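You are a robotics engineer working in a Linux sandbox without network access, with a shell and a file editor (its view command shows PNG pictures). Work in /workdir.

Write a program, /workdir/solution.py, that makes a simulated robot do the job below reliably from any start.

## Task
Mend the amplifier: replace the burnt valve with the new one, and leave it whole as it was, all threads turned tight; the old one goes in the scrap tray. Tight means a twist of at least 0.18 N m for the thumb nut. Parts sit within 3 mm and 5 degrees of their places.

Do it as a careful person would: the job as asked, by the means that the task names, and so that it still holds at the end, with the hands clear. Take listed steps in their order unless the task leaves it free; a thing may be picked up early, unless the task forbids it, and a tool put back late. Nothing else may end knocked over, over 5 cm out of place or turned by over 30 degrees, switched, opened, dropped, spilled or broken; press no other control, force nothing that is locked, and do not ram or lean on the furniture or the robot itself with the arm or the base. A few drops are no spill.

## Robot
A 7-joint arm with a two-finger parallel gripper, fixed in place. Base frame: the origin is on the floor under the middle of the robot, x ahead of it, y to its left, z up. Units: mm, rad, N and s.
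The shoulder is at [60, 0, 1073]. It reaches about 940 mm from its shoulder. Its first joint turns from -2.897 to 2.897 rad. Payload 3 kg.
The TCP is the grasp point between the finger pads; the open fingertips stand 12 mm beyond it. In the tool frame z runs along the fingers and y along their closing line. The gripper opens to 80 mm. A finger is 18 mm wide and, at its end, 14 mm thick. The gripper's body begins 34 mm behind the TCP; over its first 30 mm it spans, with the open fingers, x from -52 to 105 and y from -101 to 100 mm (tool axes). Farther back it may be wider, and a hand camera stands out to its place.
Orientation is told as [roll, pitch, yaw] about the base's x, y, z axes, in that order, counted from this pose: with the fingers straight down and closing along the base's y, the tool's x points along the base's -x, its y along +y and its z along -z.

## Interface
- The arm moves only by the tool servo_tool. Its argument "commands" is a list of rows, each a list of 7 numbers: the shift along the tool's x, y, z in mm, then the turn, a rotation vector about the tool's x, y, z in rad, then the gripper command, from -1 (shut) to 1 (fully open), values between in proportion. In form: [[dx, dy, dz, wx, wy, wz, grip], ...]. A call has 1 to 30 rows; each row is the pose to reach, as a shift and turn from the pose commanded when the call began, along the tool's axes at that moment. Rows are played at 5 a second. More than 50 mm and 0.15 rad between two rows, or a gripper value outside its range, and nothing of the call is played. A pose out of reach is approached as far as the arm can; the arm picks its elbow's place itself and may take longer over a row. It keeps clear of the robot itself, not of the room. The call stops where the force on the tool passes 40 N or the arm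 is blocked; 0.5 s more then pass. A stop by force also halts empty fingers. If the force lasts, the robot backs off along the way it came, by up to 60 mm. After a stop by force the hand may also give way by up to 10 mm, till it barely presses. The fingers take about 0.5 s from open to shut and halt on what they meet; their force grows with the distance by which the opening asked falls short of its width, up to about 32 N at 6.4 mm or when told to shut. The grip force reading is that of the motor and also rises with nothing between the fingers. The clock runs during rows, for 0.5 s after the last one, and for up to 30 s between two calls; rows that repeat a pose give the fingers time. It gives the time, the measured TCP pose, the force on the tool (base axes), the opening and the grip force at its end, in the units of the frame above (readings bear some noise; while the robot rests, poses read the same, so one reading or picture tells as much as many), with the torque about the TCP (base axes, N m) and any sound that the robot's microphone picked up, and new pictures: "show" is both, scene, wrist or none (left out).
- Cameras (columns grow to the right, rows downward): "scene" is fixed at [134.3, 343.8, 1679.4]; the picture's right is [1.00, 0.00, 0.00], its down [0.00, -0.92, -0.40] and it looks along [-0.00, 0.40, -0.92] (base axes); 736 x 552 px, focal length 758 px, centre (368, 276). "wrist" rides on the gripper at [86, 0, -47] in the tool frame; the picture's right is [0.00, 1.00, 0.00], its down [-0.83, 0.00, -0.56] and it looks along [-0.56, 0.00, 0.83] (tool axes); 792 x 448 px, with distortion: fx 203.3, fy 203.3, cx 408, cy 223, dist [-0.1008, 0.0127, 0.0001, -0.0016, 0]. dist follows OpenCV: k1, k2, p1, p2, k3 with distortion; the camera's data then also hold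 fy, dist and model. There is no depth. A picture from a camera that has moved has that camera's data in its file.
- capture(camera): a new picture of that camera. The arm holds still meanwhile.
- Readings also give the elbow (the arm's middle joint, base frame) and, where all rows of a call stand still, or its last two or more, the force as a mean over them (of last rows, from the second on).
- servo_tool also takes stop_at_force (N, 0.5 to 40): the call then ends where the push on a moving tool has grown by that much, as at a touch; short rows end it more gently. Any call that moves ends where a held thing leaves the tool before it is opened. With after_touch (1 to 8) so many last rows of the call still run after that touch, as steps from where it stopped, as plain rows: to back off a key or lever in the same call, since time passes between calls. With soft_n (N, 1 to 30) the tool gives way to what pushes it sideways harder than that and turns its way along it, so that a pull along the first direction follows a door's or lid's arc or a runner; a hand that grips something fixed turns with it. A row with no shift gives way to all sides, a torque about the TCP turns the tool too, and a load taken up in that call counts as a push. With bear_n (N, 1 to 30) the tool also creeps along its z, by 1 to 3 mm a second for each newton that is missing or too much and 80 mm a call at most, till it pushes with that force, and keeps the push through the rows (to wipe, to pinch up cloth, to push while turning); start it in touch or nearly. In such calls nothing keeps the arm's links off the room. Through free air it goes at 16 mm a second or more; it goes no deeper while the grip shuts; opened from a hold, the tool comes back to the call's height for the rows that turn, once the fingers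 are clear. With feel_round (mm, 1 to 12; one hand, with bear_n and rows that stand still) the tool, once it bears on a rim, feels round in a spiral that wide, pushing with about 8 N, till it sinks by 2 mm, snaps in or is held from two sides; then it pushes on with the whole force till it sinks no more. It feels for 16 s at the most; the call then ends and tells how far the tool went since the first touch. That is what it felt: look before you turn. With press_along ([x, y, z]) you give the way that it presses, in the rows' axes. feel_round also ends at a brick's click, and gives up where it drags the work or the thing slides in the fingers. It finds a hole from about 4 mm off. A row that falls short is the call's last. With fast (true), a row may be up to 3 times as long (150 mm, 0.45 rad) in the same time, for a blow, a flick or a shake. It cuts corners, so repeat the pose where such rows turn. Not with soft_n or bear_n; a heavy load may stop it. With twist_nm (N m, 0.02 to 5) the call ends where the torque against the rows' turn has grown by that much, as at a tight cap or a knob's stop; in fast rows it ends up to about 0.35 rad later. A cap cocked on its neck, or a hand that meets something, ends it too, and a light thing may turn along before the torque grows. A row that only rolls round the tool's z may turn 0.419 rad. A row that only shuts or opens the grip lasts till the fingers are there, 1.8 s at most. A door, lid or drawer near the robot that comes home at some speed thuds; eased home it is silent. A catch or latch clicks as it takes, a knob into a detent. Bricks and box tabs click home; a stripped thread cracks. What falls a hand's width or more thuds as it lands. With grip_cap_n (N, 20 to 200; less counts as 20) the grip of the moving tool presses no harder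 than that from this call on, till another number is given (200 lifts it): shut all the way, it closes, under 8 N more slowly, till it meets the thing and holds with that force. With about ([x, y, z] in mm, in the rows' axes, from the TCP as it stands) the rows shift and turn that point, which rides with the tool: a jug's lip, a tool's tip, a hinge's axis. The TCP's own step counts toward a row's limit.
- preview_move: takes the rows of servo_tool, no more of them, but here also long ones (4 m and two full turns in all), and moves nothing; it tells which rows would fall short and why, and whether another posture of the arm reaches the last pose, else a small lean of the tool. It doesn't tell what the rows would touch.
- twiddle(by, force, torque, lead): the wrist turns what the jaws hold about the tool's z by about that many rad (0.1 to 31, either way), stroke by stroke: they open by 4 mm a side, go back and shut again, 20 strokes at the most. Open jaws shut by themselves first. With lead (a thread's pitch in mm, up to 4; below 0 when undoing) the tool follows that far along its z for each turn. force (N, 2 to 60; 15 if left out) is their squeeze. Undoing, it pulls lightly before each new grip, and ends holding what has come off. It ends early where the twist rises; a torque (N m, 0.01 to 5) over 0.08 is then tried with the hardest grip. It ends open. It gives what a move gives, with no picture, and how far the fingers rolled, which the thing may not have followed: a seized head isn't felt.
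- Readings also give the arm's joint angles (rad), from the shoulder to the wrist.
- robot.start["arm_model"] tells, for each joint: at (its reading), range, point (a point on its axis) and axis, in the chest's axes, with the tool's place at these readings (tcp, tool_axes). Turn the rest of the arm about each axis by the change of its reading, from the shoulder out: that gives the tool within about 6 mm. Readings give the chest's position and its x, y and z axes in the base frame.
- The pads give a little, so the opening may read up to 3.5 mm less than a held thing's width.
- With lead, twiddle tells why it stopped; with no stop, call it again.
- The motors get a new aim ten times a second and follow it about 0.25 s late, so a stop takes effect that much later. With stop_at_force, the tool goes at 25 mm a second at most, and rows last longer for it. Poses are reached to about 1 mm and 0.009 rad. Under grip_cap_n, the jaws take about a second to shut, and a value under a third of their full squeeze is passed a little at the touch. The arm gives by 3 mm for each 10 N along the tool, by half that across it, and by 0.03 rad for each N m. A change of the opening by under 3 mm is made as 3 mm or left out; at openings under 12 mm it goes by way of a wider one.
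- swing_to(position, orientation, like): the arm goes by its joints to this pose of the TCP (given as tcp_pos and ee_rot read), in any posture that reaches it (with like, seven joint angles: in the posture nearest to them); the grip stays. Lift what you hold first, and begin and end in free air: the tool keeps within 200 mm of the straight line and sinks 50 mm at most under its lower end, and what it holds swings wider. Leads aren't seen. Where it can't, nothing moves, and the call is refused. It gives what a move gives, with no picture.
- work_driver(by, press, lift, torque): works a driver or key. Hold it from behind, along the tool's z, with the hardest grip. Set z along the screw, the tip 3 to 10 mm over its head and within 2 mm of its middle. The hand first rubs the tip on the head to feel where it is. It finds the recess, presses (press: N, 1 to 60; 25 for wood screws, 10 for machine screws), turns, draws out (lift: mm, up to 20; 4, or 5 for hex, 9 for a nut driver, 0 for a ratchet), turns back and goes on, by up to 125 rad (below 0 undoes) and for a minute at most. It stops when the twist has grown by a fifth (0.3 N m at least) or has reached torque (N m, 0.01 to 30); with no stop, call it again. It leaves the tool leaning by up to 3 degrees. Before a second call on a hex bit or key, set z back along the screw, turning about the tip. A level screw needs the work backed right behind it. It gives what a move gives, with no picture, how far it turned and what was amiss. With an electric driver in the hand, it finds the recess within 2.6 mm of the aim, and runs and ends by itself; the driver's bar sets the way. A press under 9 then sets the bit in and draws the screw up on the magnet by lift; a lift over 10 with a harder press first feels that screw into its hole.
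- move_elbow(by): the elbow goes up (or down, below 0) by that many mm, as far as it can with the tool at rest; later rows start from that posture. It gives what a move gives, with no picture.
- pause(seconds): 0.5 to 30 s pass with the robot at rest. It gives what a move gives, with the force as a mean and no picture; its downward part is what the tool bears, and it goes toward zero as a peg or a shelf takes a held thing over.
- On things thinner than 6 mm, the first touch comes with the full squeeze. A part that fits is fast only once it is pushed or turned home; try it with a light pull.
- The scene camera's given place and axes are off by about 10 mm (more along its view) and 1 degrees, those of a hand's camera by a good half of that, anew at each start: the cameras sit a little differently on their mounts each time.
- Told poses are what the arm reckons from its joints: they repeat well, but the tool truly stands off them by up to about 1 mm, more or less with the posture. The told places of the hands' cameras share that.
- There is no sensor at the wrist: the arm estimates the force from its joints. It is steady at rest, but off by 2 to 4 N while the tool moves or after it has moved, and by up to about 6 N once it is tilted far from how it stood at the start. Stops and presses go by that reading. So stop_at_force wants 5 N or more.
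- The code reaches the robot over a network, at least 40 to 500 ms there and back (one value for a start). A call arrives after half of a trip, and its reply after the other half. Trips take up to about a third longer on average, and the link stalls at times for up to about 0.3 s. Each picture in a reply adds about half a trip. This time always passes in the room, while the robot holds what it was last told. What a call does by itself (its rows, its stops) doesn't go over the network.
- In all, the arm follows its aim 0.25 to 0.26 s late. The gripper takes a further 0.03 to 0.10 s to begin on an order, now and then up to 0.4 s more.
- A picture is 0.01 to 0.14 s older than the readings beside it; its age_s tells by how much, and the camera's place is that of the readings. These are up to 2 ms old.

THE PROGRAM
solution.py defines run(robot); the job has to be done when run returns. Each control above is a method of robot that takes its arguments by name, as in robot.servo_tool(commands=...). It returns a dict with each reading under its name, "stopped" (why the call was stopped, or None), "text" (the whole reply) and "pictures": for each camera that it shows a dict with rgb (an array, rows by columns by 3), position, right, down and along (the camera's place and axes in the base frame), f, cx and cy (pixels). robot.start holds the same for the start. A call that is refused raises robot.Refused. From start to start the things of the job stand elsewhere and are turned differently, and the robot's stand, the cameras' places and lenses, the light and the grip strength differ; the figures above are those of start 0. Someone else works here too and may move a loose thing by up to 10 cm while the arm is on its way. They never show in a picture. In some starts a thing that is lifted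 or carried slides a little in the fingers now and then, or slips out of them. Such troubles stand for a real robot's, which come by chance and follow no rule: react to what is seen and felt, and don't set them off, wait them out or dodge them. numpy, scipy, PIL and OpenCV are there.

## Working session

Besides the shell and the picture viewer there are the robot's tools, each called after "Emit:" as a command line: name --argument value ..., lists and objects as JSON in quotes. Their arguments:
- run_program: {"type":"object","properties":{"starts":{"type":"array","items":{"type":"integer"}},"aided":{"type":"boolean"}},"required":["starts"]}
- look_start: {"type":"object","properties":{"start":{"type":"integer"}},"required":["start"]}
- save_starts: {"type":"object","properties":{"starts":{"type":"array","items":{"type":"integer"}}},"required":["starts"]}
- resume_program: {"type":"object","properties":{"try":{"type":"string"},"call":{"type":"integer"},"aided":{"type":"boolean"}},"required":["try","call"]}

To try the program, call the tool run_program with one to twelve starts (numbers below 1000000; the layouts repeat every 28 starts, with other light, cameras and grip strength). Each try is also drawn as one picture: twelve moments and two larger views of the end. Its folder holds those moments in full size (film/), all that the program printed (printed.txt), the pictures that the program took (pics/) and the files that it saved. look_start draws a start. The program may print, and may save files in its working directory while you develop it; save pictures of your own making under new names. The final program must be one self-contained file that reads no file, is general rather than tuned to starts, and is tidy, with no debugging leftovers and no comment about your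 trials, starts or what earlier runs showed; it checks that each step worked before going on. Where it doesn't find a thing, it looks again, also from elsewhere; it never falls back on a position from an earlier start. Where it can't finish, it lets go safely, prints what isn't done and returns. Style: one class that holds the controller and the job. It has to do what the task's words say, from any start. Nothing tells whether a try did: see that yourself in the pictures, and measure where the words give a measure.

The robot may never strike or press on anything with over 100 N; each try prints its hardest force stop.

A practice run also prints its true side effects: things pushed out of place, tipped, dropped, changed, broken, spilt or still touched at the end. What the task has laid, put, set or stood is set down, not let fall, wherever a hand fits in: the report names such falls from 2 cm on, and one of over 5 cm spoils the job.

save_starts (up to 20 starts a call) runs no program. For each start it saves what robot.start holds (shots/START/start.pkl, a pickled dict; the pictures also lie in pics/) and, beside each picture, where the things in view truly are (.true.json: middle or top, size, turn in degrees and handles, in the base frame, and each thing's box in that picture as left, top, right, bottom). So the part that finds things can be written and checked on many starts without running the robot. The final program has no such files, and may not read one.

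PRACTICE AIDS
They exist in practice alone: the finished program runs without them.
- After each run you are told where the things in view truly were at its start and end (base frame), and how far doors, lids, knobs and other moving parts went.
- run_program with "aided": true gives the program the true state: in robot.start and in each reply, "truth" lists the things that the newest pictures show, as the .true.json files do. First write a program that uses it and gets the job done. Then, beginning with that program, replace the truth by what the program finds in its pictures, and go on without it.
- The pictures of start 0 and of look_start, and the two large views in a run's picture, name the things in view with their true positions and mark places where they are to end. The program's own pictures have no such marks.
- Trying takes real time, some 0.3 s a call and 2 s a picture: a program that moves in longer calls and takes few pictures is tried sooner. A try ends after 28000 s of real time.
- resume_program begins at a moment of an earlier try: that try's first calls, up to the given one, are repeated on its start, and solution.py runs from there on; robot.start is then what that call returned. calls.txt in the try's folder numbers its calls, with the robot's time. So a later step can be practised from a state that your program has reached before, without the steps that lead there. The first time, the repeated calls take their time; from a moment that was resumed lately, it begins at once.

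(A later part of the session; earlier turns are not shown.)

```bash
cd /workdir; awk '/take_valve/{p=1} /take_cage/{if(p&&c++>0)exit} p' runs/031_start40/printed.txt | cut -c1-200 | head -90
```

```text
114 t495 > take_valve []
114 t495 > locate ['new valve']
   120 spot new valve [-51.1,-118.8,16.8] err [0.5,-2.5,-2.9] tilt 92 vs 92.0
   120 spot cage None
   120 spot tray None
   120 spot holder [222.0,-97.7,-0.2] err [1.6,-2.2,-3.3] tilt 0 vs 0.0
   120 spot new valve [-51.1,-118.8,16.8] err [0.5,-2.5,-2.9] tilt 92 vs 92.0
   120 spot nut [337.8,-137.0,0.0] err [2.2,-2.5,-3.1] tilt 0 vs 0.0
   124 confirm new valve share 0.82 err [0.7,-2.4,-3.1] tilt 92 vs 92.0
   127 feel False at [-34.1,-106.2,21.3] goal [-33.7,-106.3,21.8] F [0.0, -0.1, 0.4]
131 t540 > lay_valve []
   136 feel False at [-93.8,-164.8,33.8] goal [-94.2,-165.0,34.3] F [-1.0, 0.4, 0.7]
   138 feel True at [-94.4,-164.8,21.8] goal [-94.2,-165.0,10.3] F [1.2, 0.8, 0.5]
   139 let_go tool [-94.3,-164.7,21.8]
   MOVED new valve 139 [433. -39. 755.] -> 140 [438. -44. 755.] -50.0 92
140 t561 > take_valve []
140 t561 > locate ['new valve']
   144 spot new valve [-113.7,-165.8,16.7] err [0.6,-2.9,-3.0] tilt 92 vs 92.0
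   144 spot cage None
   144 spot tray [259.0,49.2,-0.2] err [3.8,-0.3,-3.2] tilt None vs 0.0
   144 spot holder [222.8,-97.0,-0.2] err [2.4,-1.5,-3.3] tilt 0 vs 0.0
   144 spot new valve [-113.8,-165.8,16.7] err [0.6,-2.9,-3.0] tilt 92 vs 92.0
   144 spot nut [338.5,-136.4,0.0] err [2.9,-2.0,-3.0] tilt 0 vs 0.0
   148 confirm new valve share 0.76 err [0.4,-3.0,-2.6] tilt 92 vs 92.0
   152 feel False at [-51.4,-165.4,16.6] goal [-50.9,-165.3,16.4] F [-0.5, -0.2, 1.0]
   MOVED new valve 152 [438. -44. 755.] -> 153 [437. -41. 755.] -56.0 92
   ! 153 servo_tool stopped in row 1: the force on the tool passed its limit at 40 N (the readings are from after the stop); the commanded pose is now the measured one [] [421.0, -52.7, 753.5] 39.1
Trouble: the fingers missed the new valve.
153 t594 > recover []
155 t600 > survey []
   159 spot cage [396.4,-75.8,0.6] err [0.6,-2.8,-2.4] tilt 0 vs 0.0
   159 spot tray [255.6,47.2,0.3] err [0.5,-2.2,-2.8] tilt None vs 0.0
   159 spot holder [220.0,-98.2,0.4] err [-0.3,-2.7,-2.6] tilt 0 vs 0.0
   159 spot new valve [-114.7,-168.5,17.0] err [1.0,-1.3,-2.7] tilt 92 vs 92.0
   159 spot nut [336.3,-137.2,0.2] err [0.7,-2.7,-2.9] tilt 0 vs 0.0
159 t607 > take_valve []
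159 t607 > locate ['new valve']
   163 spot new valve [-114.7,-167.3,16.8] err [1.1,-2.5,-2.9] tilt 92 vs 92.0
   163 spot cage None
   163 spot tray [259.2,48.9,-0.2] err [4.1,-0.6,-3.2] tilt None vs 0.0
   163 spot holder [222.7,-97.2,-0.2] err [2.3,-1.7,-3.2] tilt 0 vs 0.0
   163 spot new valve [-114.7,-167.4,16.8] err [1.1,-2.5,-2.9] tilt 92 vs 92.0
   163 spot nut [338.6,-136.6,0.0] err [3.0,-2.1,-3.0] tilt 0 vs 0.0
   167 confirm new valve share 0.79 err [0.8,-2.5,-2.6] tilt 92 vs 92.0
   172 feel False at [-51.9,-167.7,16.6] goal [-52.0,-168.0,16.4] F [0.2, -1.6, 0.8]
   MOVED new valve 172 [437. -41. 755.] -> 173 [431. -34. 755.] 144.0 92
   ! 173 servo_tool stopped in row 1: the force on the tool passed its limit at 40 N (the readings are from after the stop); the commanded pose is now the measured one [] [420.3, -50.7, 753.2] 38.9
Trouble: the fingers missed the new valve.
173 t666 > recover []
175 t671 > survey []
   179 spot cage [396.5,-75.9,0.6] err [0.7,-2.9,-2.5] tilt 0 vs 0.0
   179 spot tray [255.8,47.1,0.3] err [0.7,-2.3,-2.8] tilt None vs 0.0
   179 spot holder [220.2,-98.2,0.4] err [-0.1,-2.7,-2.7] tilt 0 vs 0.0
   179 spot new valve [-116.0,-177.0,16.9] err [0.5,-1.2,-2.8] tilt 92 vs 92.0
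   179 spot nut [336.4,-137.2,0.2] err [0.8,-2.7,-2.9] tilt 0 vs 0.0
179 t678 > take_valve []
179 t678 > locate ['new valve']
   183 spot new valve [-116.1,-175.9,16.7] err [0.4,-2.1,-3.0] tilt 92 vs 92.0
   183 spot cage None
   183 spot tray [259.2,49.3,-0.2] err [4.0,-0.1,-3.2] tilt None vs 0.0
   183 spot holder [222.6,-96.9,-0.2] err [2.3,-1.4,-3.2] tilt 0 vs 0.0
   183 spot new valve [-116.2,-175.9,16.7] err [0.3,-2.1,-3.0] tilt 92 vs 92.0
   183 spot nut [338.5,-136.3,0.0] err [2.9,-1.8,-3.0] tilt 0 vs 0.0
   187 confirm new valve share 0.80 err [0.1,-2.2,-2.9] tilt 92 vs 92.0
   192 feel False at [-53.4,-176.2,16.5] goal [-53.4,-177.0,16.1] F [0.3, 0.2, 1.1]
   196 measure_load new valve share 0.96 moved [-0.9,0.0,-0.8] [0.0,0.3,0.0] w 27.0 err [-0.3,-1.6,-2.2] tilt 92 vs 91.7
196 t740 > fit_valve []
   201 measure_load new valve share 0.91 moved [-5.0,0.0,0.8] [0.0,5.2,0.0] w 26.7 err [-0.5,-0.3,-2.1] tilt 3 vs 5.3
   205 feel True at [35.3,2.3,123.9] goal [36.0,0.6,117.6] F [2.5, -2.0, -2.1]
   ! 213 servo_tool None ['heard: snap'] [480.9, -233.6, 854.2] 26.7
   213 push_valve True [35.0,1.9,117.3] F [1.6, -3.0, 9.0]
   214 let_go tool [35.0,1.8,117.2]
215 t774 > take_cage []
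215 t774 > locate ['cage']
   221 spot cage [395.5,-75.7,-0.2] err [-0.2,-2.7,-3.3] tilt 0 vs 0.0
   225 confirm cage share 1.00 err [-0.4,-2.6,-2.9] tilt 0 vs 0.0
   230 feel False at [396.0,-75.4,76.9] goal [395.3,-75.6,77.1] F [0.1, -1.1, 0.8]
   233 measure_load cage share 0.98 moved [0.2,0.0,0.1] [0.0,0.1,0.0] w 53.9 err [-0.1,-2.1,-3.0] tilt 0 vs 0.4
235 t808 > fit_cage []
   236 measure_load cage share 0.98 moved [-0.5,0.0,-0.2] [0.0,0.0,0.0] w 53.9 err [0.1,-1.8,-2.7] tilt 0 vs 0.5
   239 measure_load cage share 0.89 moved [-0.1,0.0,0.2] [0.0,-0.0,0.0] w 53.9 err [0.3,-0.4,-3.1] tilt 0 vs 0.3
   242 feel False at [0.7,2.0,155.1] goal [0.5,1.5,155.4] F [0.4, 0.2, -0.1]
   248 feel True at [0.6,1.5,138.0] goal [0.5,1.5,131.4] F [-1.8, 0.7, 1.5]
   250 settle_cage True [0.6,1.6,135.4] goal [0.5,1.5,135.4]
   251 let_go tool [0.5,1.4,134.4]
252 t844 > take_nut []
252 t844 > locate ['nut']
   257 spot nut [335.4,-136.9,-0.0] err [-0.2,-2.5,-3.1] tilt 0 vs 0.0
   260 confirm nut share 0.99 err [-0.3,-2.5,-3.1] tilt 0 vs 0.0
   263 feel False at [335.1,-136.7,16.8] goal [335.3,-137.0,17.0] F [-0.8, -0.1, 0.1]
```

```bash
cd /workdir; awk '/take_valve/{p=1} /fit_valve/{exit} p' runs/031_start51/printed.txt | cut -c1-200 | head -70
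```

```text
115 t385 > take_valve []
115 t385 > locate ['new valve']
   120 spot new valve [264.1,48.4,16.7] err [1.6,-0.1,-0.3] tilt 92 vs 92.0
   120 spot cage None
   120 spot tray [320.0,118.1,0.6] err [2.2,-1.0,0.2] tilt None vs 0.0
   120 spot holder [273.0,-23.2,-0.2] err [1.1,-0.2,-0.6] tilt 0 vs 0.0
   120 spot new valve [264.0,48.4,16.7] err [1.5,-0.1,-0.2] tilt 92 vs 92.0
   120 spot nut None
   123 confirm new valve share 0.68 err [1.4,-0.3,-0.3] tilt 92 vs 92.0
   125 feel False at [298.9,26.8,32.2] goal [298.1,26.4,32.2] F [1.5, -0.1, -0.5]
   MOVED new valve 129 [580. 108. 755.] -> 130 [583. 108. 755.] -149.0 92
Trouble: the fingers missed the new valve.
130 t422 > recover []
131 t425 > survey []
   135 spot cage [234.9,-135.0,-0.2] err [1.0,0.1,-0.6] tilt 0 vs 0.0
   135 spot tray [321.0,118.9,0.2] err [3.3,-0.2,-0.2] tilt None vs 0.0
   135 spot holder [273.1,-23.1,0.1] err [1.3,-0.1,-0.3] tilt 0 vs 0.0
   135 spot new valve [255.7,33.5,16.9] err [-4.7,-13.4,-0.1] tilt 92 vs 92.0
   135 spot nut [380.1,-129.5,3.5] err [2.7,1.3,1.5] tilt 0 vs 37.2
135 t431 > take_valve []
135 t431 > locate ['new valve']
   139 spot new valve [265.5,53.0,16.7] err [1.6,-0.1,-0.3] tilt 92 vs 92.0
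   139 spot cage None
   139 spot tray [320.1,118.4,0.6] err [2.3,-0.7,0.2] tilt None vs 0.0
   139 spot holder [272.8,-23.4,-0.2] err [1.0,-0.4,-0.6] tilt 0 vs 0.0
   139 spot new valve [265.5,53.0,16.7] err [1.7,-0.1,-0.3] tilt 92 vs 92.0
   139 spot nut [375.9,-135.2,-0.1] err [1.0,-0.3,-0.5] tilt 0 vs 0.0
   142 confirm new valve share 0.68 err [1.6,-0.2,-0.5] tilt 92 vs 92.0
   146 feel False at [305.3,27.5,32.1] goal [305.2,26.7,31.9] F [0.7, -0.4, 0.7]
148 t482 > slide_valve []
   149 feel False at [331.2,11.2,31.9] goal [331.2,11.7,31.8] F [0.9, -0.2, 0.9]
   150 let_go tool [331.1,11.3,31.9]
151 t488 > take_valve []
151 t488 > locate ['new valve']
   155 spot new valve [291.0,37.3,16.8] err [1.0,0.1,-0.2] tilt 92 vs 92.0
   155 spot cage None
   155 spot tray [320.1,118.5,0.5] err [2.3,-0.6,0.2] tilt None vs 0.0
   155 spot holder [272.8,-23.1,-0.2] err [1.0,-0.1,-0.6] tilt 0 vs 0.0
   155 spot new valve [291.0,37.4,16.8] err [1.1,0.2,-0.2] tilt 92 vs 92.0
   155 spot nut [375.8,-134.7,-0.0] err [0.9,0.2,-0.4] tilt 0 vs 0.0
   159 confirm new valve share 0.68 err [1.0,-0.1,-0.2] tilt 92 vs 92.0
   164 feel False at [343.6,1.9,16.1] goal [343.4,2.2,16.1] F [-0.2, -0.8, 0.8]
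   167 measure_load new valve share 0.88 moved [-0.4,0.0,-0.3] [0.0,3.0,0.0] w 26.7 err [1.1,-0.2,-2.3] tilt 92 vs 89.0
```

```bash
cd /workdir && wc -l dev/p1.py dev/p2.py dev/p3.py && ls runs | tail -20
```

```text
  257 dev/p1.py
  189 dev/p2.py
 1008 dev/p3.py
 1454 total
023_start47
023_start50
023_start51
023_start52
023_start55
024_start55
025_start55
026_start41
027_start41
028_start41
029_start41
030_start41
031_start29
031_start40
031_start41
031_start45
031_start47
031_start50
031_start51
031_start55
```

```bash
cd /workdir && cat dev/p2.py
```

```text
def skin(blocks, spacing):
    """Points spread over the faces of boxes."""
    clouds = []
    for box in blocks:
        axes = [np.linspace(-1, 1, int(2 * half / spacing) + 2) for half in box.half]
        grid = np.stack(np.meshgrid(*axes), -1).reshape(-1, 3)
        clouds.append(carry(box.pose, grid[abs(grid).max(1) == 1] * box.half))
    return np.vstack(clouds)


def clearance(points, blocks):
    """The least distance from points to boxes, negative inside one."""
    least = 99.
    for box in blocks:
        outside = abs(carry(inv(box.pose), points)) - box.half
        outside = outside[outside.max(1) < max(least, 0)]
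        if len(outside):
            least = min(least, (norm(outside.clip(0), axis=1) + outside.max(1).clip(max=0)).min())
    return least


def rod(radius, heights):
    """Boxes that together nearly fill an upright cylinder."""
    return [block((-.87 * radius, .87 * radius), (-radius / 2, radius / 2), heights, turn(z=k * math.pi / 3))
            for k in range(3)]


def between_pads(pose):
    """A part's pose in the tool frame, once the flat pads have centred and squared it."""
    y, z = (0, math.copysign(1, pose[1, 1]), 0), pose[:3, 2] * (1, 0, 1) / norm(pose[[0, 2], 2])
    squared = shift(pose[0, 3], 0, pose[2, 3])
    squared[:3, :3] = np.c_[np.cross(y, z), y, z]
    return squared


def upright_tilt(pose):
    """The tilt of the hand at which a part stands upright, from the part's pose in the tool frame."""
    return math.atan2(pose[0, 2], -pose[2, 2])


def overhead(x, y, z, yaw, tilt=0.):
    """A tool pose with the fingers down and the camera looking toward yaw."""
    return shift(x, y, z) @ turn(z=yaw) @ turn(y=tilt) @ FINGERS_DOWN


def valve_grip(at, slope=0., short=0., roll=0., flip=0):
    """A tool pose across a valve, that far from its foot and short of its axis. The fingers slope toward the foot,
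    and the camera is on the dome's side unless the hand is flipped."""
    return (shift(z=at) @ turn(z=math.pi + roll) @ shift(x=short) @ turn(y=-math.pi / 2 - slope)
            @ turn(z=flip * math.pi))


def finger_blocks(opening):
    return [block((-9, 9), (side * (opening / 2 + inner), side * (opening / 2 + outer)), z) for side in (-1, 1)
            for inner, outer, z in ((0, 14, (-10, 12)), (2, 23, (-22, -10)), (6, 31, (-34, -22)))]


def hand_points(opening):
    return np.vstack([skin(finger_blocks(opening), 4), HAND_BODY])


def lying(x, y, floor, yaw):
    """The pose of a valve on its side."""
    return shift(x, y, floor + VALVE.level) @ turn(z=yaw) @ VALVE.rest


def brownness(view, pose):
    """The ratio of red to blue in a valve's glass, against that of the whole picture."""
    seen = view.eye @ pose
    across = np.cross(seen[:3, 2], seen[:3, 3])
    glass = [carry(seen, (0, 0, z)) + across * k / norm(across) for z in range(44, 72, 2) for k in range(-6, 7, 3)]
    inside, whole = (np.median((rgb[..., 0] + 8) / (rgb[..., 2] + 8))
                     for rgb in (colours(view, project(view, np.array(glass))[None]), view.rgb))
    return inside / whole


def nut_solids(seen):
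    """The nut as a camera sees it, given its pose in the camera's frame: brass, with the nearer end of its bore."""
    return [(KNURL, 1), (COLLAR, 1), (lathe((2.4, 16 if seen[:3, 2] @ seen[:3, 3] < 0 else 0)), 0)]


def middle(name, pose):
    """The point by which a thing's place is reckoned."""
    return (pose @ inv(PARTS[name].rest))[:3, 3]


def on_bench(points):
    """How far the points stay inside the free part of the bench."""
    low, high = np.transpose(FREE_BENCH)
    return min((points[:, :2] - low).min(), (high - points[:, :2]).min())


FINGERS_DOWN = turn(y=math.pi)
CAMERA_AT = (86, 0, -47)
PALM = block((-52, 6), (-101, 101), (-110, -37))
HAND_BODY = np.vstack([
    skin([block((-54, 34), (-103, 103), (-70, -32)), block((34, 110), (-24, 24), (-70, -32))], 10),
    skin([block((-54, 34), (-103, 103), (-110, -70)), block((-55, 55), (-55, 55), (-230, -110))], 25)])
TILT_RANGE = (-.5, .87)  # how far the hand can tilt with its fingertips on the bench

# The amplifier and its surroundings.
DECK, CAGE_TOP, CRUISE = 58, 150, 290
SOCKET = shift(36, 0, 47)
SEATS = {'nut': shift(z=CAGE_TOP), 'cage': shift(z=DECK), 'burnt valve': SOCKET, 'new valve': SOCKET}
THREAD_PITCH, THREAD_LENGTH, TIGHT = .8, 5.5, .18
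THREAD_ANGLE = THREAD_LENGTH / THREAD_PITCH * math.tau
AMPLIFIER = [block((-135, 135), (-38, 122), (0, DECK)), block((2, 60), (-56, -38), (0, 44)),
             block((64, 118), (64, 112), (DECK, 106)), block((-124, -54), (62, 114), (DECK, 120)),
             block((-14, 14), (74, 102), (DECK, 110)), block((-50, -22), (-14, 14), (DECK, 128))]
STUD = block((-2.5, 2.5), (-2.5, 2.5), (DECK, 163))
BENCH = block((-700, 900), (-210, 500), (-60, 0))
NEIGHBOURS = block((465, 900), (-210, 300), (0, 50))
FREE_BENCH = ((-165, 430), (-195, 115))
SEARCH_AREA = ((-200, 480), (-240, 200))

# Places for the hand camera: x, y, z, yaw and, for some, tilt.
OVERVIEW, FRONT_VIEW = (0, -150, 370, 1.57), (0, -250, 250, 1.57, -.5)
BENCH_VIEWS = [(20, -130, 300, 1.57), (290, -130, 300, 1.57)]
SPARE_VIEWS = [(150, -200, 280, 1.57), (340, 20, 280, 3.), (-110, -120, 280, .6), (90, 40, 320, 3.75),
               (-70, 50, 310, -.7)]
CALIBRATION_VIEWS = [(-110, -70, 290, .3), FRONT_VIEW, (120, -30, 290, 3.), (80, 60, 310, 3.9),
                     (-30, -20, 310, 1.57, .35), (-70, 50, 310, -.7)] + BENCH_VIEWS

# How the hand holds the parts, and the room that it needs at the tray and at a lying valve.
NUT_HOLD, CAGE_HOLD, VALVE_HOLD = 17, 77, valve_grip(65, .14)
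TRAY_ROOM = skin([block((-80, 80), (-60, 60), (0, 55)), block((-70, 70), (-110, 110), (50, 120)),
                  block((-150, 150), (-35, 35), (50, 120))], 15)
VALVE_ROOM = np.vstack([carry(hold, hand_points(44)[::3]) for hold in (VALVE_HOLD, valve_grip(45, flip=1))])

# Holds on a lying valve, each with a cost: those fit for the socket, others that lift it, and those on its crown.
READY_HOLDS = [(valve_grip(at, slope, 1.5), abs(at - 63) / 8 + abs(slope - .14) * 10)
               for at in (60, 63, 66, 69) for slope in (.08, .14)]
LIFTING_HOLDS, CROWN_HOLDS = (
    [(valve_grip(at, slope, short, roll, flip), abs(at - 45) / 20 + abs(slope) * 4 + abs(roll) * 10)
     for at in (21, 40, 47, 54, 61, 68, 75) for slope in (-.3, -.15, 0, .15, .3) for flip in (0, 1)
     for short, roll in depths] for depths in ([(3, 0), (6, -.15), (6, .15)], [(17, 0), (10, -.35), (10, .35)]))

VALVE_BASE, VALVE_PLATE = (lathe((16, 11), (16, 32)), DARK), (lathe((8.5, 40), (8.5, 74)), DARK)
VALVE_DOME = (lathe((14.3, 77), *[(14.3 * math.cos(a), 80 + 12 * math.sin(a)) for a in np.linspace(0, 1.5, 8)]), None)
KNURL, COLLAR = lathe((12.4, 6), (12.4, 16)), lathe((6.7, 0), (6.7, 6))
NUT_RESTS = [(0, 11), (math.pi, 5), (.65, 12.3), (math.pi / 2, 12.4)]  # tilt, and height of the knurl's middle
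CAGE_BLOCK = block((-60, 60), (-27, 27), (0, 92))
HOLDER_BLOCK = block((-30, 30), (-30, 30), (0, 18))

# A thing fills its blocks and shows the outlines of its faces, unless its core hides them. From above it shows
# a pattern in its tint, at a level over what it rests on; rest is its pose seen from the pattern's middle.
# Standoffs say how far above and beside it the camera goes for a close look.
VALVE = SimpleNamespace(
    width=27.5, blocks=[block((-10, 10), (-10, 10), (0, 11)), block((-14, 14), (-15, 15), (11, 91))],
    faces=[VALVE_BASE, VALVE_PLATE, VALVE_DOME], held_faces=[VALVE_BASE, VALVE_DOME],
    core=rod(14.5, (12, 31)) + rod(7, (33, 76)) + rod(12.5, (78, 84)), standoffs=[(210, 45), (260, 45)],
    tint=DARK, level=15.5, rest=turn(y=math.pi / 2 + .035) @ shift(z=-40.5), yaws=np.radians(range(0, 360, 10)),
    pattern=[((-44, 56), (-23, 23), 0), ((-38, -29), (-9, 9), .45), ((-10, 35), (-13.5, 13.5), .25),
             ((-30, -8), (-16, 16), 1), ((-8, 36), (-10, 10), .55), ((-7, -1), (-6, 6), .3)])
NUT = SimpleNamespace(
    width=25, blocks=[block((-11, 11), (-11, 11), (0, 16))], faces=[(KNURL, YELLOW)],
    held_faces=[(KNURL, YELLOW), (lathe((2.4, 16)), DARK)], core=[], standoffs=[(150, 100), (200, 125), (250, 145)],
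    tint=YELLOW, level=11, rest=shift(z=-11), yaws=[0.],
    pattern=[((-21, 21), (-21, 21), 0), ((-13, 13), (-6, 6), 1), ((-6, 6), (-13, 13), 1), ((-10, 10), (-10, 10), 1)])
CAGE = SimpleNamespace(
    width=54, blocks=[CAGE_BLOCK], faces=[(corners(CAGE_BLOCK), DARK)], held_faces=[(corners(CAGE_BLOCK), DARK)],
    core=[], standoffs=[(205, 45)], tint=DARK, level=85, rest=shift(z=-85), yaws=np.radians(range(0, 180, 6)),
    pattern=[((-76, 76), (-42, 42), 0), ((-62, 62), (-29, 29), 1)])
TRAY = SimpleNamespace(
    blocks=[block((-75, 75), (-55, 55), (0, 2))] + [block((70 * k, 75 * k), (-55, 55), (0, 30)) for k in (-1, 1)]
    + [block((-75, 75), (50 * k, 55 * k), (0, 30)) for k in (-1, 1)],
    faces=[(np.vstack([lathe((13, 0), (14.5, 30)) + [60 * a, 40 * b, 0] for a in (-1, 1) for b in (-1, 1)]), RED)],
    core=[], standoffs=[(268, 45)], tint=RED, level=22, rest=shift(z=-22), yaws=np.radians(range(0, 180, 6)),
    pattern=[((-90, 90), (-70, 70), 0), ((-75, 75), (-55, 55), 1)])
HOLDER = SimpleNamespace(
    blocks=[HOLDER_BLOCK], faces=[(corners(HOLDER_BLOCK), WOOD)], core=[],
    tint=WOOD, level=16, rest=shift(z=-16), yaws=np.radians(range(0, 90, 10)),
    pattern=[((-42, 42), (-42, 42), 0), ((-30, 30), (-30, 30), 1), ((-9, 9), (-9, 9), np.nan)])
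PARTS = {'cage': CAGE, 'tray': TRAY, 'holder': HOLDER, 'new valve': VALVE, 'burnt valve': VALVE, 'nut': NUT}

# The closed amplifier as it shows in a picture: its outlines, and patches with their darkness.
CLOSED_CAGE = placed(shift(z=DECK), [CAGE_BLOCK])
AMPLIFIER_FACES = [(KNURL + [0, 0, CAGE_TOP], YELLOW), (corners(CLOSED_CAGE[0]), DARK),
                   (corners(block((-135, 135), (-38, 122), (DECK, DECK))), None),
                   (corners(block((-135, 135), (-38, -38), (8, DECK))), BEIGE)]
AMPLIFIER_SHADES = np.array([
    (a, b, z, darkness) for x, y, z, darkness in (
        ((-55, 55), (18, 24), CAGE_TOP, 1), ((-55, 55), (-24, -18), CAGE_TOP, 1), ((-57, -30), (-24, 24), CAGE_TOP, 1),
        ((30, 57), (-24, 24), CAGE_TOP, 1), ((68, 114), (74, 100), 106, 1), ((-120, -58), (74, 100), 120, 1),
        ((85, 130), (-33, 30), DECK, 0), ((-130, -85), (-33, 30), DECK, 0), ((-50, -20), (108, 118), DECK, 0),
        ((25, 55), (108, 118), DECK, 0), ((-125, 125), (-38, -38), 50, -.3), ((-125, 125), (-90, -70), 0, -.2))
    for a in np.linspace(*x, 6) for b in np.linspace(*y, 3)])
```

```bash
cd /workdir && sed -n 1,520p dev/p3.py
```

```text
class Mender:
    """Controls the arm and does the job."""

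    def __init__(self, robot):
        self.robot = robot
        self.reply = robot.start
        self.arm = robot.start['arm_model']
        self.limits = np.array(self.arm['range'])
        self.chest = shift(*robot.start['chest position']) @ np.block(
            [[np.array(robot.start['chest axes']).T, np.zeros((3, 1))], [np.zeros((1, 3)), 1]])
        self.frame = np.eye(4)             # the amplifier in the robot's base frame
        self.start = self.tool             # the tool's first pose, in the base frame
        self.mount = np.eye(4)             # the hand camera's true pose, seen from its told pose
        self.opening = 80.                 # the opening last asked of the jaws
        self.side = None                   # how the hand comes at the valve socket
        self.stud = np.zeros(2)            # where the hand felt the stud to be
        self.home = {}                     # the poses of cage and valve as the hand found them on the amplifier
        self.where = {}                    # the poses of the things that are not in the hand
        self.lost = {'new valve', 'tray'}  # the things that have to be looked for
        self.mounted = {'nut', 'cage', 'burnt valve'}
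        self.fitted = set()                # those of the mounted parts that were put on and checked
        self.scrapped = False              # whether the burnt valve lies in the tray
        self.snapped = False               # whether the valve was heard to snap home
        self.held = None                   # the name of the part in the hand
        self.in_hand = None                # its pose in the tool frame

    # ---- Readings

    @property
    def tool(self):
        pose = shift(*self.reply['tcp_pos'])
        pose[:3, :3] = Rotation.from_euler('xyz', self.reply['ee_rot']).as_matrix()
        return inv(self.frame) @ pose @ FINGERS_DOWN

    @property
    def load(self):
        """The pose of the part in the hand."""
        return self.tool @ self.in_hand

    def view(self, picture, on_hand=True, of_load=False):
        told = shift(*picture['position'])
        told[:3, :3] = Rotation.from_matrix(np.array([picture[k] for k in ('right', 'down', 'along')]).T).as_matrix()
        eye = inv(told @ self.mount if on_hand else told) @ self.frame
        hand = finger_blocks(self.reply['grip_width']) + [PALM]
        if self.held and not of_load:
            hand += placed(self.in_hand, PARTS[self.held].blocks)
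        return SimpleNamespace(
            rgb=picture['rgb'].astype(np.float32), told=told, eye=eye,
            focal=np.array([picture['f'], picture.get('fy', picture['f'])]),
            centre=np.array([picture['cx'], picture['cy']]), dist=picture.get('dist', [0.] * 5),
            hand=placed(eye @ self.tool, hand) if on_hand else [])

    def look(self, camera='wrist', of_load=False):
        return self.view(self.robot.capture(camera=camera)['pictures'][camera], camera == 'wrist', of_load)

    # ---- The arm's kinematics

    def links(self, joints):
        """The tool's pose, and each joint's axis and a point on it."""
        pose, axes, points = inv(self.frame) @ self.chest, [], []
        for angle, at, axis, point in zip(joints, self.arm['at'], self.arm['axis'], self.arm['point']):
            axes.append(pose[:3, :3] @ axis)
            points.append(carry(pose, point))
            step = turn(*np.multiply(axis, angle - at))
            step[:3, 3] = point - step[:3, :3] @ point
            pose = pose @ step
        tool = shift(*self.arm['tcp'])
        tool[:3, :3] = np.array(self.arm['tool_axes']).T
        return pose @ tool, np.array(axes), np.array(points)

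    @property
    def shoulder(self):
        return carry(inv(self.frame) @ self.chest, self.arm['point'][0])

    def outward(self, x, y):
        """The direction from the shoulder to a place."""
        return math.atan2(y - self.shoulder[1], x - self.shoulder[0])

    def raised(self, pose, height):
        """A tool pose lifted to a height, and moved outward where the elbow could not fold enough."""
        lift = max(0, height - pose[2, 3])
        way = (carry(pose, (0, 0, -210)) - self.shoulder)[:2]
        return shift(*way / norm(way) * np.clip(370 - norm(way), 0, lift * .6), lift) @ pose

    def posture(self, goal, seed=None):
        """Joint angles that reach a pose well inside their ranges, or None."""
        middle, half = self.limits.mean(1), np.ptp(self.limits, axis=1) / 2
        x, y, _ = (self.frame @ goal)[:3, 3] - self.chest[:3, 3] - self.arm['point'][0]
        wrists = [0] if goal[2, 2] < -.7 else [-1.8, 1.8]
        seeds = [[math.atan2(y, x), .3, 0, 1.9, wrist, .9, roll] for wrist in wrists for roll in (-2.7, -.8, 1.1)]
        best, least = None, np.inf
        for joints in np.array(seeds if seed is None else [seed], float):
            for step in range(45):
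                tool, axes, points = self.links(joints)
                miss = np.r_[(goal - tool)[:3, 3] / 300, rotvec(goal @ inv(tool))]
                slope = np.vstack([np.cross(axes, tool[:3, 3] - points).T / 300, axes.T])
                inverse = slope.T @ inv(slope @ slope.T + 1e-3 * np.eye(6))
                strain = (joints - middle) / half
                relax = (-strain ** 9 * [1, 1, 1, 0, 1, 1, 1] - [0, 0, .4 * joints[2], 0, 0, 0, 0]) * .4 * (step < 36)
                change = inverse @ miss + relax - inverse @ (slope @ relax)
                joints = np.clip(joints + change / max(1, abs(change).max() / .4), *(self.limits + [.03, -.03]).T)
            cost = (strain ** 10).sum() + .1 * joints[2] ** 2
            if norm(miss) < .003 and cost < least:
                best, least = joints, cost
        return best

    def arm_points(self, joints):
        """Points on the forearm and wrist."""
        tool, _, points = self.links(joints)
        spine = np.vstack([np.linspace(points[3], points[5], 8), np.linspace(points[5], carry(tool, (0, 0, -210)), 3)])
        ball = np.array([p for p in itertools.product((-1, 0, 1), repeat=3) if any(p)])
        return (spine[:, None] + 62 * ball / norm(ball, axis=1, keepdims=True)).reshape(-1, 3)

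    def ease(self, pose):
        """How far the joints stay from their limits, and the elbow from lying over, on the way down to a pose.
        0 if the pose is out of reach."""
        hover = shift(z=45) @ pose
        joints = self.posture(hover)
        if joints is None:
            return 0.
        way = [self.posture(at, joints) for at in (pose, *(self.raised(hover, hover[2, 3] + z) for z in (60, 160)))]
        if any(q is None for q in way):
            return 0.
        way = np.array(way + [joints])
        return min(abs(way[..., None] - self.limits).min(), max(.01, 1 - abs(way[:, 2]).max()))

    def choose(self, options):
        """Of (score, tool poses, result) options, the result of the best that the arm reaches, at ease if it can."""
        ranked, strained = sorted(options, key=lambda option: -option[0]), None
        for _, poses, result in ranked[:30] + ranked[30::len(ranked) // 90 + 1]:
            ease = min(map(self.ease, poses))
            if ease > .15:
                return result
            if ease and strained is None:
                strained = result
        return strained

    def obstacles(self, *ignored):
        """Boxes round all that stands on the bench and behind it."""
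        behind = max([128.] + [max(corners(b)[:, 1]) + 5 for b in self.blocks_of('tray')])
        leaflet = block((-300, 900), (0, 200), (0, 310), shift(y=behind) @ turn(x=-.45))
        things = [b for name in self.where if name not in ignored for b in self.blocks_of(name)]
        return AMPLIFIER + [STUD, NEIGHBOURS, leaflet] + things

    def blocks_of(self, name):
        return placed(self.where[name], PARTS[name].blocks) if name in self.where else []

    # ---- Motion

    def play(self, rows, **options):
        """Plays rows of shifts and turns in the tool frame. Returns whether they ran to their end."""
        commands = [[*map(float, row), self.opening / 40 - 1] for row in rows]
        self.reply = self.robot.servo_tool(commands=commands, **options)
        self.snapped |= 'snap' in self.reply['text']
        return not self.reply['stopped']

    def jaws(self, opening):
        self.opening = float(opening)
        self.play(np.zeros((2, 6)))

    def nudge(self, x=0., y=0., z=0., yaw=0., **options):
        """A small step from the commanded pose, along the amplifier's axes."""
        axes = self.tool[:3, :3].T
        return self.play([np.r_[axes @ (x, y, z), axes @ (0, 0, yaw)]], **options)

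    def move(self, goal, step=30., **options):
        """Goes straight to a pose. Returns whether nothing stopped the arm."""
        for _ in range(8):
            way = inv(self.tool) @ goal
            way = np.r_[way[:3, 3], rotvec(way)]
            count = max(1, math.ceil(max(norm(way[:3]) / step, norm(way[3:]) / .14)))
            if not self.play([way * k / count for k in range(1, min(count, 30) + 1)], **options):
                return False
            if count <= 30:
                break
        return True

    def miss(self, goal):
        """How far the tool is from a pose, with a degree counted as a millimetre."""
        way = inv(self.tool) @ goal
        return max(norm(way[:3, 3]), math.degrees(norm(rotvec(way))))

    def arrive(self, goal, within=1.5):
        """Goes straight to a pose through free air and settles there."""
        for _ in range(4):
            if self.miss(goal) < within or not self.move(goal):
                break
        self.check_grip()
        if self.miss(goal) > 4:
            raise RuntimeError('the arm could not reach its goal')

    def feel(self, goal, force=8., step=1.5):
        """Creeps to a pose. Returns whether something stopped the hand twice at the same place."""
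        last = None
        for _ in range(5):
            if self.move(goal, step, stop_at_force=force):
                self.check_grip()
                return False
            self.check_grip()
            if last is not None and norm((self.tool - last)[:3, 3]) < 1:
                break
            last = self.tool
        return True

    def rise(self, height):
        if self.tool[2, 3] < height - 3:
            self.move(shift(z=height - self.tool[2, 3]) @ self.tool)
        self.check_grip()

    def swing(self, goal, joints):
        """Goes to a posture with all joints turning evenly, in legs that are short enough to keep to that way."""
        start = np.array(self.reply['joint angles'])
        legs = math.ceil(abs((joints - start) * [1, 1, 1, 1, 1, 1, .4]).max() + 1e-6)
        for like in np.linspace(start, joints, legs + 1)[1:]:
            pose = self.frame @ (goal if np.allclose(like, joints) else self.links(like)[0])
            self.reply = self.robot.swing_to(
                position=pose[:3, 3].tolist(), like=like.tolist(),
                orientation=Rotation.from_matrix((pose @ FINGERS_DOWN)[:3, :3]).as_euler('xyz').tolist())
            self.check_grip()
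            if self.miss(inv(self.frame) @ pose) > 10:
                raise RuntimeError('the arm was stopped on its way')

    def cross_to(self, goal, joints):
        """Goes up and swings over to above a pose, at the lowest height that clears everything.
        Returns whether there was such a way."""
        blocks, points = self.obstacles() + [BENCH], hand_points(self.reply['grip_width'])[::3]
        if self.held:
            points = np.vstack([points, carry(self.in_hand, skin(PARTS[self.held].blocks, 10))])
        lowest = min(self.tool[2, 3], goal[2, 3])
        ends = [(self.tool, self.reply['joint angles']), (goal, joints)]
        tops = list(ends)
        for height in np.arange(lowest, max(lowest + 1, CRUISE + 150), 25):
            for k, (pose, seed) in enumerate(ends):
                above = self.posture(self.raised(pose, height), seed)
                tops[k] = tops[k] if above is None else (self.raised(pose, height), above)
            if any(clearance(np.vstack([carry(self.links(q)[0], points), self.arm_points(q)]), blocks) < 22
                   for q in np.linspace(tops[0][1], tops[1][1], 25)):
                continue
            gaps = [[clearance(carry(pose, points), blocks) for pose in np.linspace(end[0], top[0], 10)]
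                    for end, top in zip(ends, tops)]
            if all(min(gap) > min(gap[0] - 3, 10) for gap in gaps):
                if self.miss(tops[0][0]) > 3:
                    self.move(tops[0][0])
                    self.check_grip()
                try:
                    self.swing(*tops[1])
                    return True
                except self.robot.Refused:
                    ends[0] = tops[0] = self.tool, self.reply['joint angles']
        return False

    def travel(self, goal, joints=None, within=1.5):
        """Goes to a pose from above, if need be by way of the middle of the bench."""
        joints = self.posture(goal, joints)
        if joints is None:
            raise RuntimeError('a pose is out of reach')
        if not self.cross_to(goal, joints):
            via = overhead(80, 0, CRUISE + 50, self.outward(80, 0))
            if not (self.cross_to(via, self.posture(via)) and self.cross_to(goal, joints)):
                raise RuntimeError('there is no free way to a pose')
        self.arrive(goal, within)

    def look_from(self, x, y, z, yaw, tilt=0.):
        """A picture with the hand camera at that place, or None if it can't get there."""
        for change in (0, .5, -.5):
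            goal = shift(x, y, z) @ overhead(0, 0, 0, yaw + change, tilt) @ shift(*np.negative(CAMERA_AT))
            gap = clearance(carry(goal, hand_points(self.opening)), self.obstacles())
            if gap > 15 and self.posture(goal) is not None:
                self.travel(goal)
                return self.look()
        return None

    def look_round(self, spots):
        return [view for view in (self.look_from(*spot) for spot in spots) if view]

    def look_at(self, name, place):
        """Up to two close pictures of a thing, from different sides."""
        yaws, views = self.outward(*place[:2]) + np.array([-.6, .6, -1.5, 1.5, -2.4, 2.4]), []
        for (height, aside), yaw in itertools.product(PARTS[name].standoffs, yaws):
            eye = place + (-aside * math.cos(yaw), -aside * math.sin(yaw), height)
            if len(views) < 2 and not hidden((place - eye)[None], placed(shift(*-eye), self.screens(name)), 0)[0]:
                views += self.look_round([(*eye, yaw)])
        return views

    # ---- Finding the amplifier

    def spot_amplifier(self, view):
        """The amplifier's pose in the view's frame of reference, or None. It shows by its nut on the dark cage."""
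        eye = inv(view.eye)[:3, 3]
        level = (inv(self.frame) @ self.chest)[2, 3] - 170
        reach = (eye[2] - level) * 1.6
        rgb, points, valid = ground_plan(view, level, [(c - reach, c + reach) for c in eye[:2]], 3)
        score, _ = match_plan(shade(rgb, YELLOW), valid, NUT.pattern, NUT.yaws, 3, .05)
        best, highest = None, .5
        darkness = AMPLIFIER_SHADES[:, 3]
        for cell in peaks(score, 10, .25):
            poses = [shift(*eye + (points[cell] - eye) * scale) @ turn(z=yaw) @ shift(z=-CAGE_TOP - 12)
                     for scale in np.linspace(.7, 1.3, 19) for yaw in np.radians(range(0, 360, 5))]
            pixels = np.array([project(view, carry(view.eye @ pose, AMPLIFIER_SHADES[:, :3])) for pose in poses])
            seen = shade(colours(view, pixels), DARK)
            match = seen @ (darkness - darkness.mean()) / len(darkness) / darkness.std() / np.sqrt(seen.var(1) + .01)
            if match.max() > .4:
                guess = poses[match.argmax()]
                x, share = fit_outlines([view], lambda x, v: v.eye @ guess @ shift(*x[:3]) @ turn(z=x[3]),
                                        AMPLIFIER_FACES, [30, 30, 60, .1], (12, 8, 4, 2), AMPLIFIER + CLOSED_CAGE)
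                if share > highest:
                    best, highest = guess @ shift(*x[:3]) @ turn(z=x[3]), share
        return best

    def sightings(self):
        """Yields poses of the amplifier in the base frame, as both cameras show it during a sweep of the arm."""
        for angle in (0, .7, -.7, 1.4, -1.4, 2.1, -2.1):
            self.frame, self.where = np.eye(4), {}
            goal = turn(z=angle) @ self.start
            joints = self.posture(goal)
            if joints is not None and self.miss(goal) > 5:
                self.rise(goal[2, 3])
                self.swing(goal, joints)
            poses = [self.spot_amplifier(self.look(camera)) for camera in ('scene', 'wrist')]
            yield from [pose for pose in poses if pose is not None]

    def find_amplifier(self):
        """Makes the amplifier the frame of reference."""
        self.side, self.lost = None, {'new valve', 'tray'}
        for self.frame in self.sightings():
            self.where = {name: SEATS[name] for name in self.mounted}
            view = self.look_from(*OVERVIEW)
            pose = view and self.spot_amplifier(view)
            if pose is not None and norm(pose[:3, 3]) < 120:
                self.frame = self.frame @ pose
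                if self.calibrate([view] + self.look_round(CALIBRATION_VIEWS)):
                    return self.plan_side()
        raise RuntimeError('the amplifier was not found')

    def calibrate(self, views):
        """Fits the amplifier's pose and the hand camera's mount to views from all round. Returns whether they agree."""
        share = 0
        for count, reaches in ((1, (20, 10)), (2, (10, 6)), (4, (5, 3, 2, 2))):
            x, share = fit_outlines(
                views, lambda x, v: inv(v.told @ self.mount @ motion(x)) @ self.frame @ shift(*x[6:9]) @ turn(z=x[9]),
                AMPLIFIER_FACES[:count], [5] * 3 + [.01] * 3 + [10] * 3 + [.05], reaches, AMPLIFIER + CLOSED_CAGE)
            self.mount, self.frame = self.mount @ motion(x), self.frame @ shift(*x[6:9]) @ turn(z=x[9])
        if share < .6 or len(views) < 5:
            self.mount = np.eye(4)
            return False
        for view in views:
            view.eye = inv(view.told @ self.mount) @ self.frame
        self.note_things(views[-2:])
        return True

    def plan_side(self):
        """Chooses the direction from which the hand takes a valve in the socket."""
        best = -np.inf
        blocks = self.obstacles(*self.mounted) + [BENCH]
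        for azimuth in np.radians([-35, -42, -50, -57, -87, -92]):
            seat = SOCKET @ turn(z=azimuth + math.pi)
            goal = seat @ VALVE_HOLD
            joints = self.posture(goal)
            if joints is None or self.posture(shift(z=130) @ goal @ shift(z=-60), joints) is None:
                continue
            hand = np.vstack([carry(goal @ shift(z=-back), hand_points(34)) for back in (0, 30, 60)])
            arm = np.vstack([self.arm_points(joints), carry(shift(*-60 * goal[:3, 2]), self.arm_points(joints))])
            gap = min(clearance(hand, blocks), clearance(arm, blocks) - 5)
            score = min(gap, 5) + 20 * min(.4, abs(joints[:, None] - self.limits).min())
            if gap > 1 and score > best:
                best, self.side = score, SimpleNamespace(seat=seat, joints=joints, points=np.vstack([hand, arm]))
        if self.side is None:
            raise RuntimeError('the valve socket is out of reach')

    # ---- Finding loose things

    def screens(self, name):
        """The boxes that may hide a thing."""
        return AMPLIFIER + (self.blocks_of('cage') if name != 'cage' else [])

    def shelves(self, name):
        """The boxes on whose tops a thing may rest."""
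        if name != 'nut':
            return [BENCH]
        return [BENCH, AMPLIFIER[0]] + self.blocks_of('cage') + self.blocks_of('holder') + self.blocks_of('tray')[:1]

    def refine(self, name, pose, views, reaches=(4, 3, 2), rise=.3):
        """Fits a resting thing's place and yaw to the views. Returns its pose and how well it fits."""
        part, pivot = PARTS[name], middle(name, pose)
        is_round = name not in ('cage', 'tray', 'holder') and abs(pose[2, 2]) > .99

        def moved(x):
            return shift(*pivot + x[:3]) @ turn(z=x[3]) @ shift(*-pivot) @ pose

        x, share = fit_outlines(views, lambda x, view: view.eye @ moved(x), part.faces,
                                [5, 5, rise, 1e-6 if is_round else .4 if part is NUT else .15], reaches,
                                placed(inv(pose), self.screens(name)) + part.core)
        return moved(x), share

    def orient_nut(self, guess, views):
        """Tells in which way a roughly found nut lies. Returns its pose and how well it fits."""
        x, y, z = middle('nut', self.refine('nut', guess, views, (10, 5, 3))[0])
        places = [carry(view.eye, [(x, y, z)]) for view in views]
        views = [view for view, place in zip(views, places) if in_frame(view, project(view, place))[0]
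                 and not hidden(place, view.hand + placed(view.eye, self.screens('nut')), 0)[0]]
        fits = [(guess, 0.)]
        for tilt, height in NUT_RESTS if views else []:
            for yaw in np.radians(range(0, 360, 45)) if 0 < tilt < math.pi else [0]:
                pose = shift(x, y, guess[2, 3] + height) @ turn(z=yaw) @ turn(y=tilt) @ NUT.rest
                pose, share = self.refine('nut', pose, views, (6, 3, 2))
                fits.append((pose, share * np.mean([likeness(view, pose, nut_solids(view.eye @ pose), YELLOW)
                                                    for view in views]).clip(0) ** 2))
        return max(fits, key=lambda fit: fit[1])

    def examine(self, name, guess, views, view):
        """Fits a thing, roughly found in one of the views, to them all. Returns its pose and how well it fits."""
        if name == 'nut':
            return self.orient_nut(guess, views)
        if PARTS[name] is not VALVE:
            return self.refine(name, guess, views, (10, 5, 3, 2))
        guess = search_outlines(views, guess, jiggles(shift(*carry(guess, (0, 0, 30)))) @ guess, VALVE.faces,
                                placed(inv(guess), self.screens(name)) + VALVE.core)
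        pose, share = self.refine(name, guess, views, (3, 2))
        return pose, 1.25 * share * ((brownness(view, pose) > 1.4) == (name == 'burnt valve'))

    def spot(self, name, views, area=SEARCH_AREA):
        """The pose of a loose thing within an area, or None if the views don't show it."""
        part, best, highest = PARTS[name], None, .3
        for view, shelf in itertools.product(views, self.shelves(name)):
            rgb, points, valid = ground_plan(view, corners(shelf)[:, 2].max() + part.level, area, 2)
            screens = placed(view.eye, self.screens(name))
            valid &= ~hidden(carry(view.eye, points.reshape(-1, 3)), screens, 0).reshape(valid.shape)
            borne = (abs(carry(inv(shelf.pose), points))[..., :2] < shelf.half[:2]).all(-1)
            if (valid & borne).sum() < 100:
                continue
            score, yaws = match_plan(shade(rgb, part.tint), valid, part.pattern, part.yaws, 2, .08)
            for cell in peaks(score * borne, 3, .3):
                pose, fit = self.examine(name, shift(*points[cell]) @ turn(z=yaws[cell]) @ part.rest, views, view)
                if fit * score[cell] > highest:
                    best, highest = pose, fit * score[cell]
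        if name == 'cage' and best is not None and best[:3, 0] @ self.where[name][:3, 0] < 0:
            return best @ turn(z=math.pi)
        return best

    def note(self, name, pose):
        if pose is not None:
            self.where[name] = pose
            self.lost.discard(name)

    def note_things(self, views):
        """Brings the places of the loose things up to date, as far as the views show them."""
        for name in PARTS:
            if name != self.held and name not in self.mounted and not (name == 'burnt valve' and self.scrapped):
                self.note(name, self.spot(name, views))

    def survey(self):
        self.note_things(self.look_round(BENCH_VIEWS))

    def guesses(self, name):
        """Yields where a thing may be: where it was, then where it shows in views from more and more sides."""
        yield self.where.get(name)
        views = []
        for spots in [BENCH_VIEWS] + [[spot] for spot in SPARE_VIEWS]:
            views = views[-1:] + self.look_round(spots)
            yield self.spot(name, views)

    def locate(self, name):
        """Finds a loose thing and measures its pose from near by. Returns the views that show it."""
        for pose in self.guesses(name):
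            for _ in range(3):
                if pose is None:
                    break
                place = middle(name, pose)
                views = self.look_at(name, place)
                pose = self.spot(name, views, [(c - 150, c + 150) for c in place[:2]])
                self.note(name, pose)
                if pose is not None and norm(middle(name, pose) - place) < 30:
                    return views
        raise RuntimeError(f'the {name} was not found')

    def search(self):
        """Finds a lost thing. One that slipped over its seat may have stayed there."""
        name = min(self.lost)
        if name in SEATS and name in self.where and norm((self.where[name] - SEATS[name])[:2, 3]) < 20:
            pose, share = self.refine(name, SEATS[name], self.look_round([FRONT_VIEW, OVERVIEW]), (6, 4, 2), 4)
            if share > .5:
                self.mounted.add(name)
                return self.note(name, pose)
        self.locate(name)

    def confirm(self, name, views=()):
        """Checks in a new picture that a thing is still where it was, and measures it again."""
        view = self.look()
        pose, share = self.refine(name, self.where[name], [view], (8, 4, 2))
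        if share < .35 or norm((pose - self.where[name])[:2, 3]) > 7:
            raise RuntimeError(f'the {name} is no longer where it was')
        self.where[name], _ = self.refine(name, self.where[name], [*views, view])

    # ---- Taking and laying down

    def check_grip(self):
        if self.held and self.reply['grip_width'] < 15:
            name, self.held = self.held, None
            self.where[name] = shift(z=-self.load[2, 3]) @ self.load
            self.lost.add(name)
            raise RuntimeError(f'the {name} slipped out of the fingers')

    def note_held(self, name, in_hand):
        self.held, self.in_hand = name, in_hand
        self.mounted.discard(name)
        self.fitted.discard(name)
        del self.where[name]

    def shut_on(self, name):
        self.jaws(0)
        if abs(self.reply['grip_width'] - PARTS[name].width) > 6:
            raise RuntimeError(f'the fingers missed the {name}')
        self.note_held(name, between_pads(inv(self.tool) @ self.where[name]))

    def let_go(self, opening):
        self.where[self.held], self.held = self.load, None
        self.jaws(opening)
```

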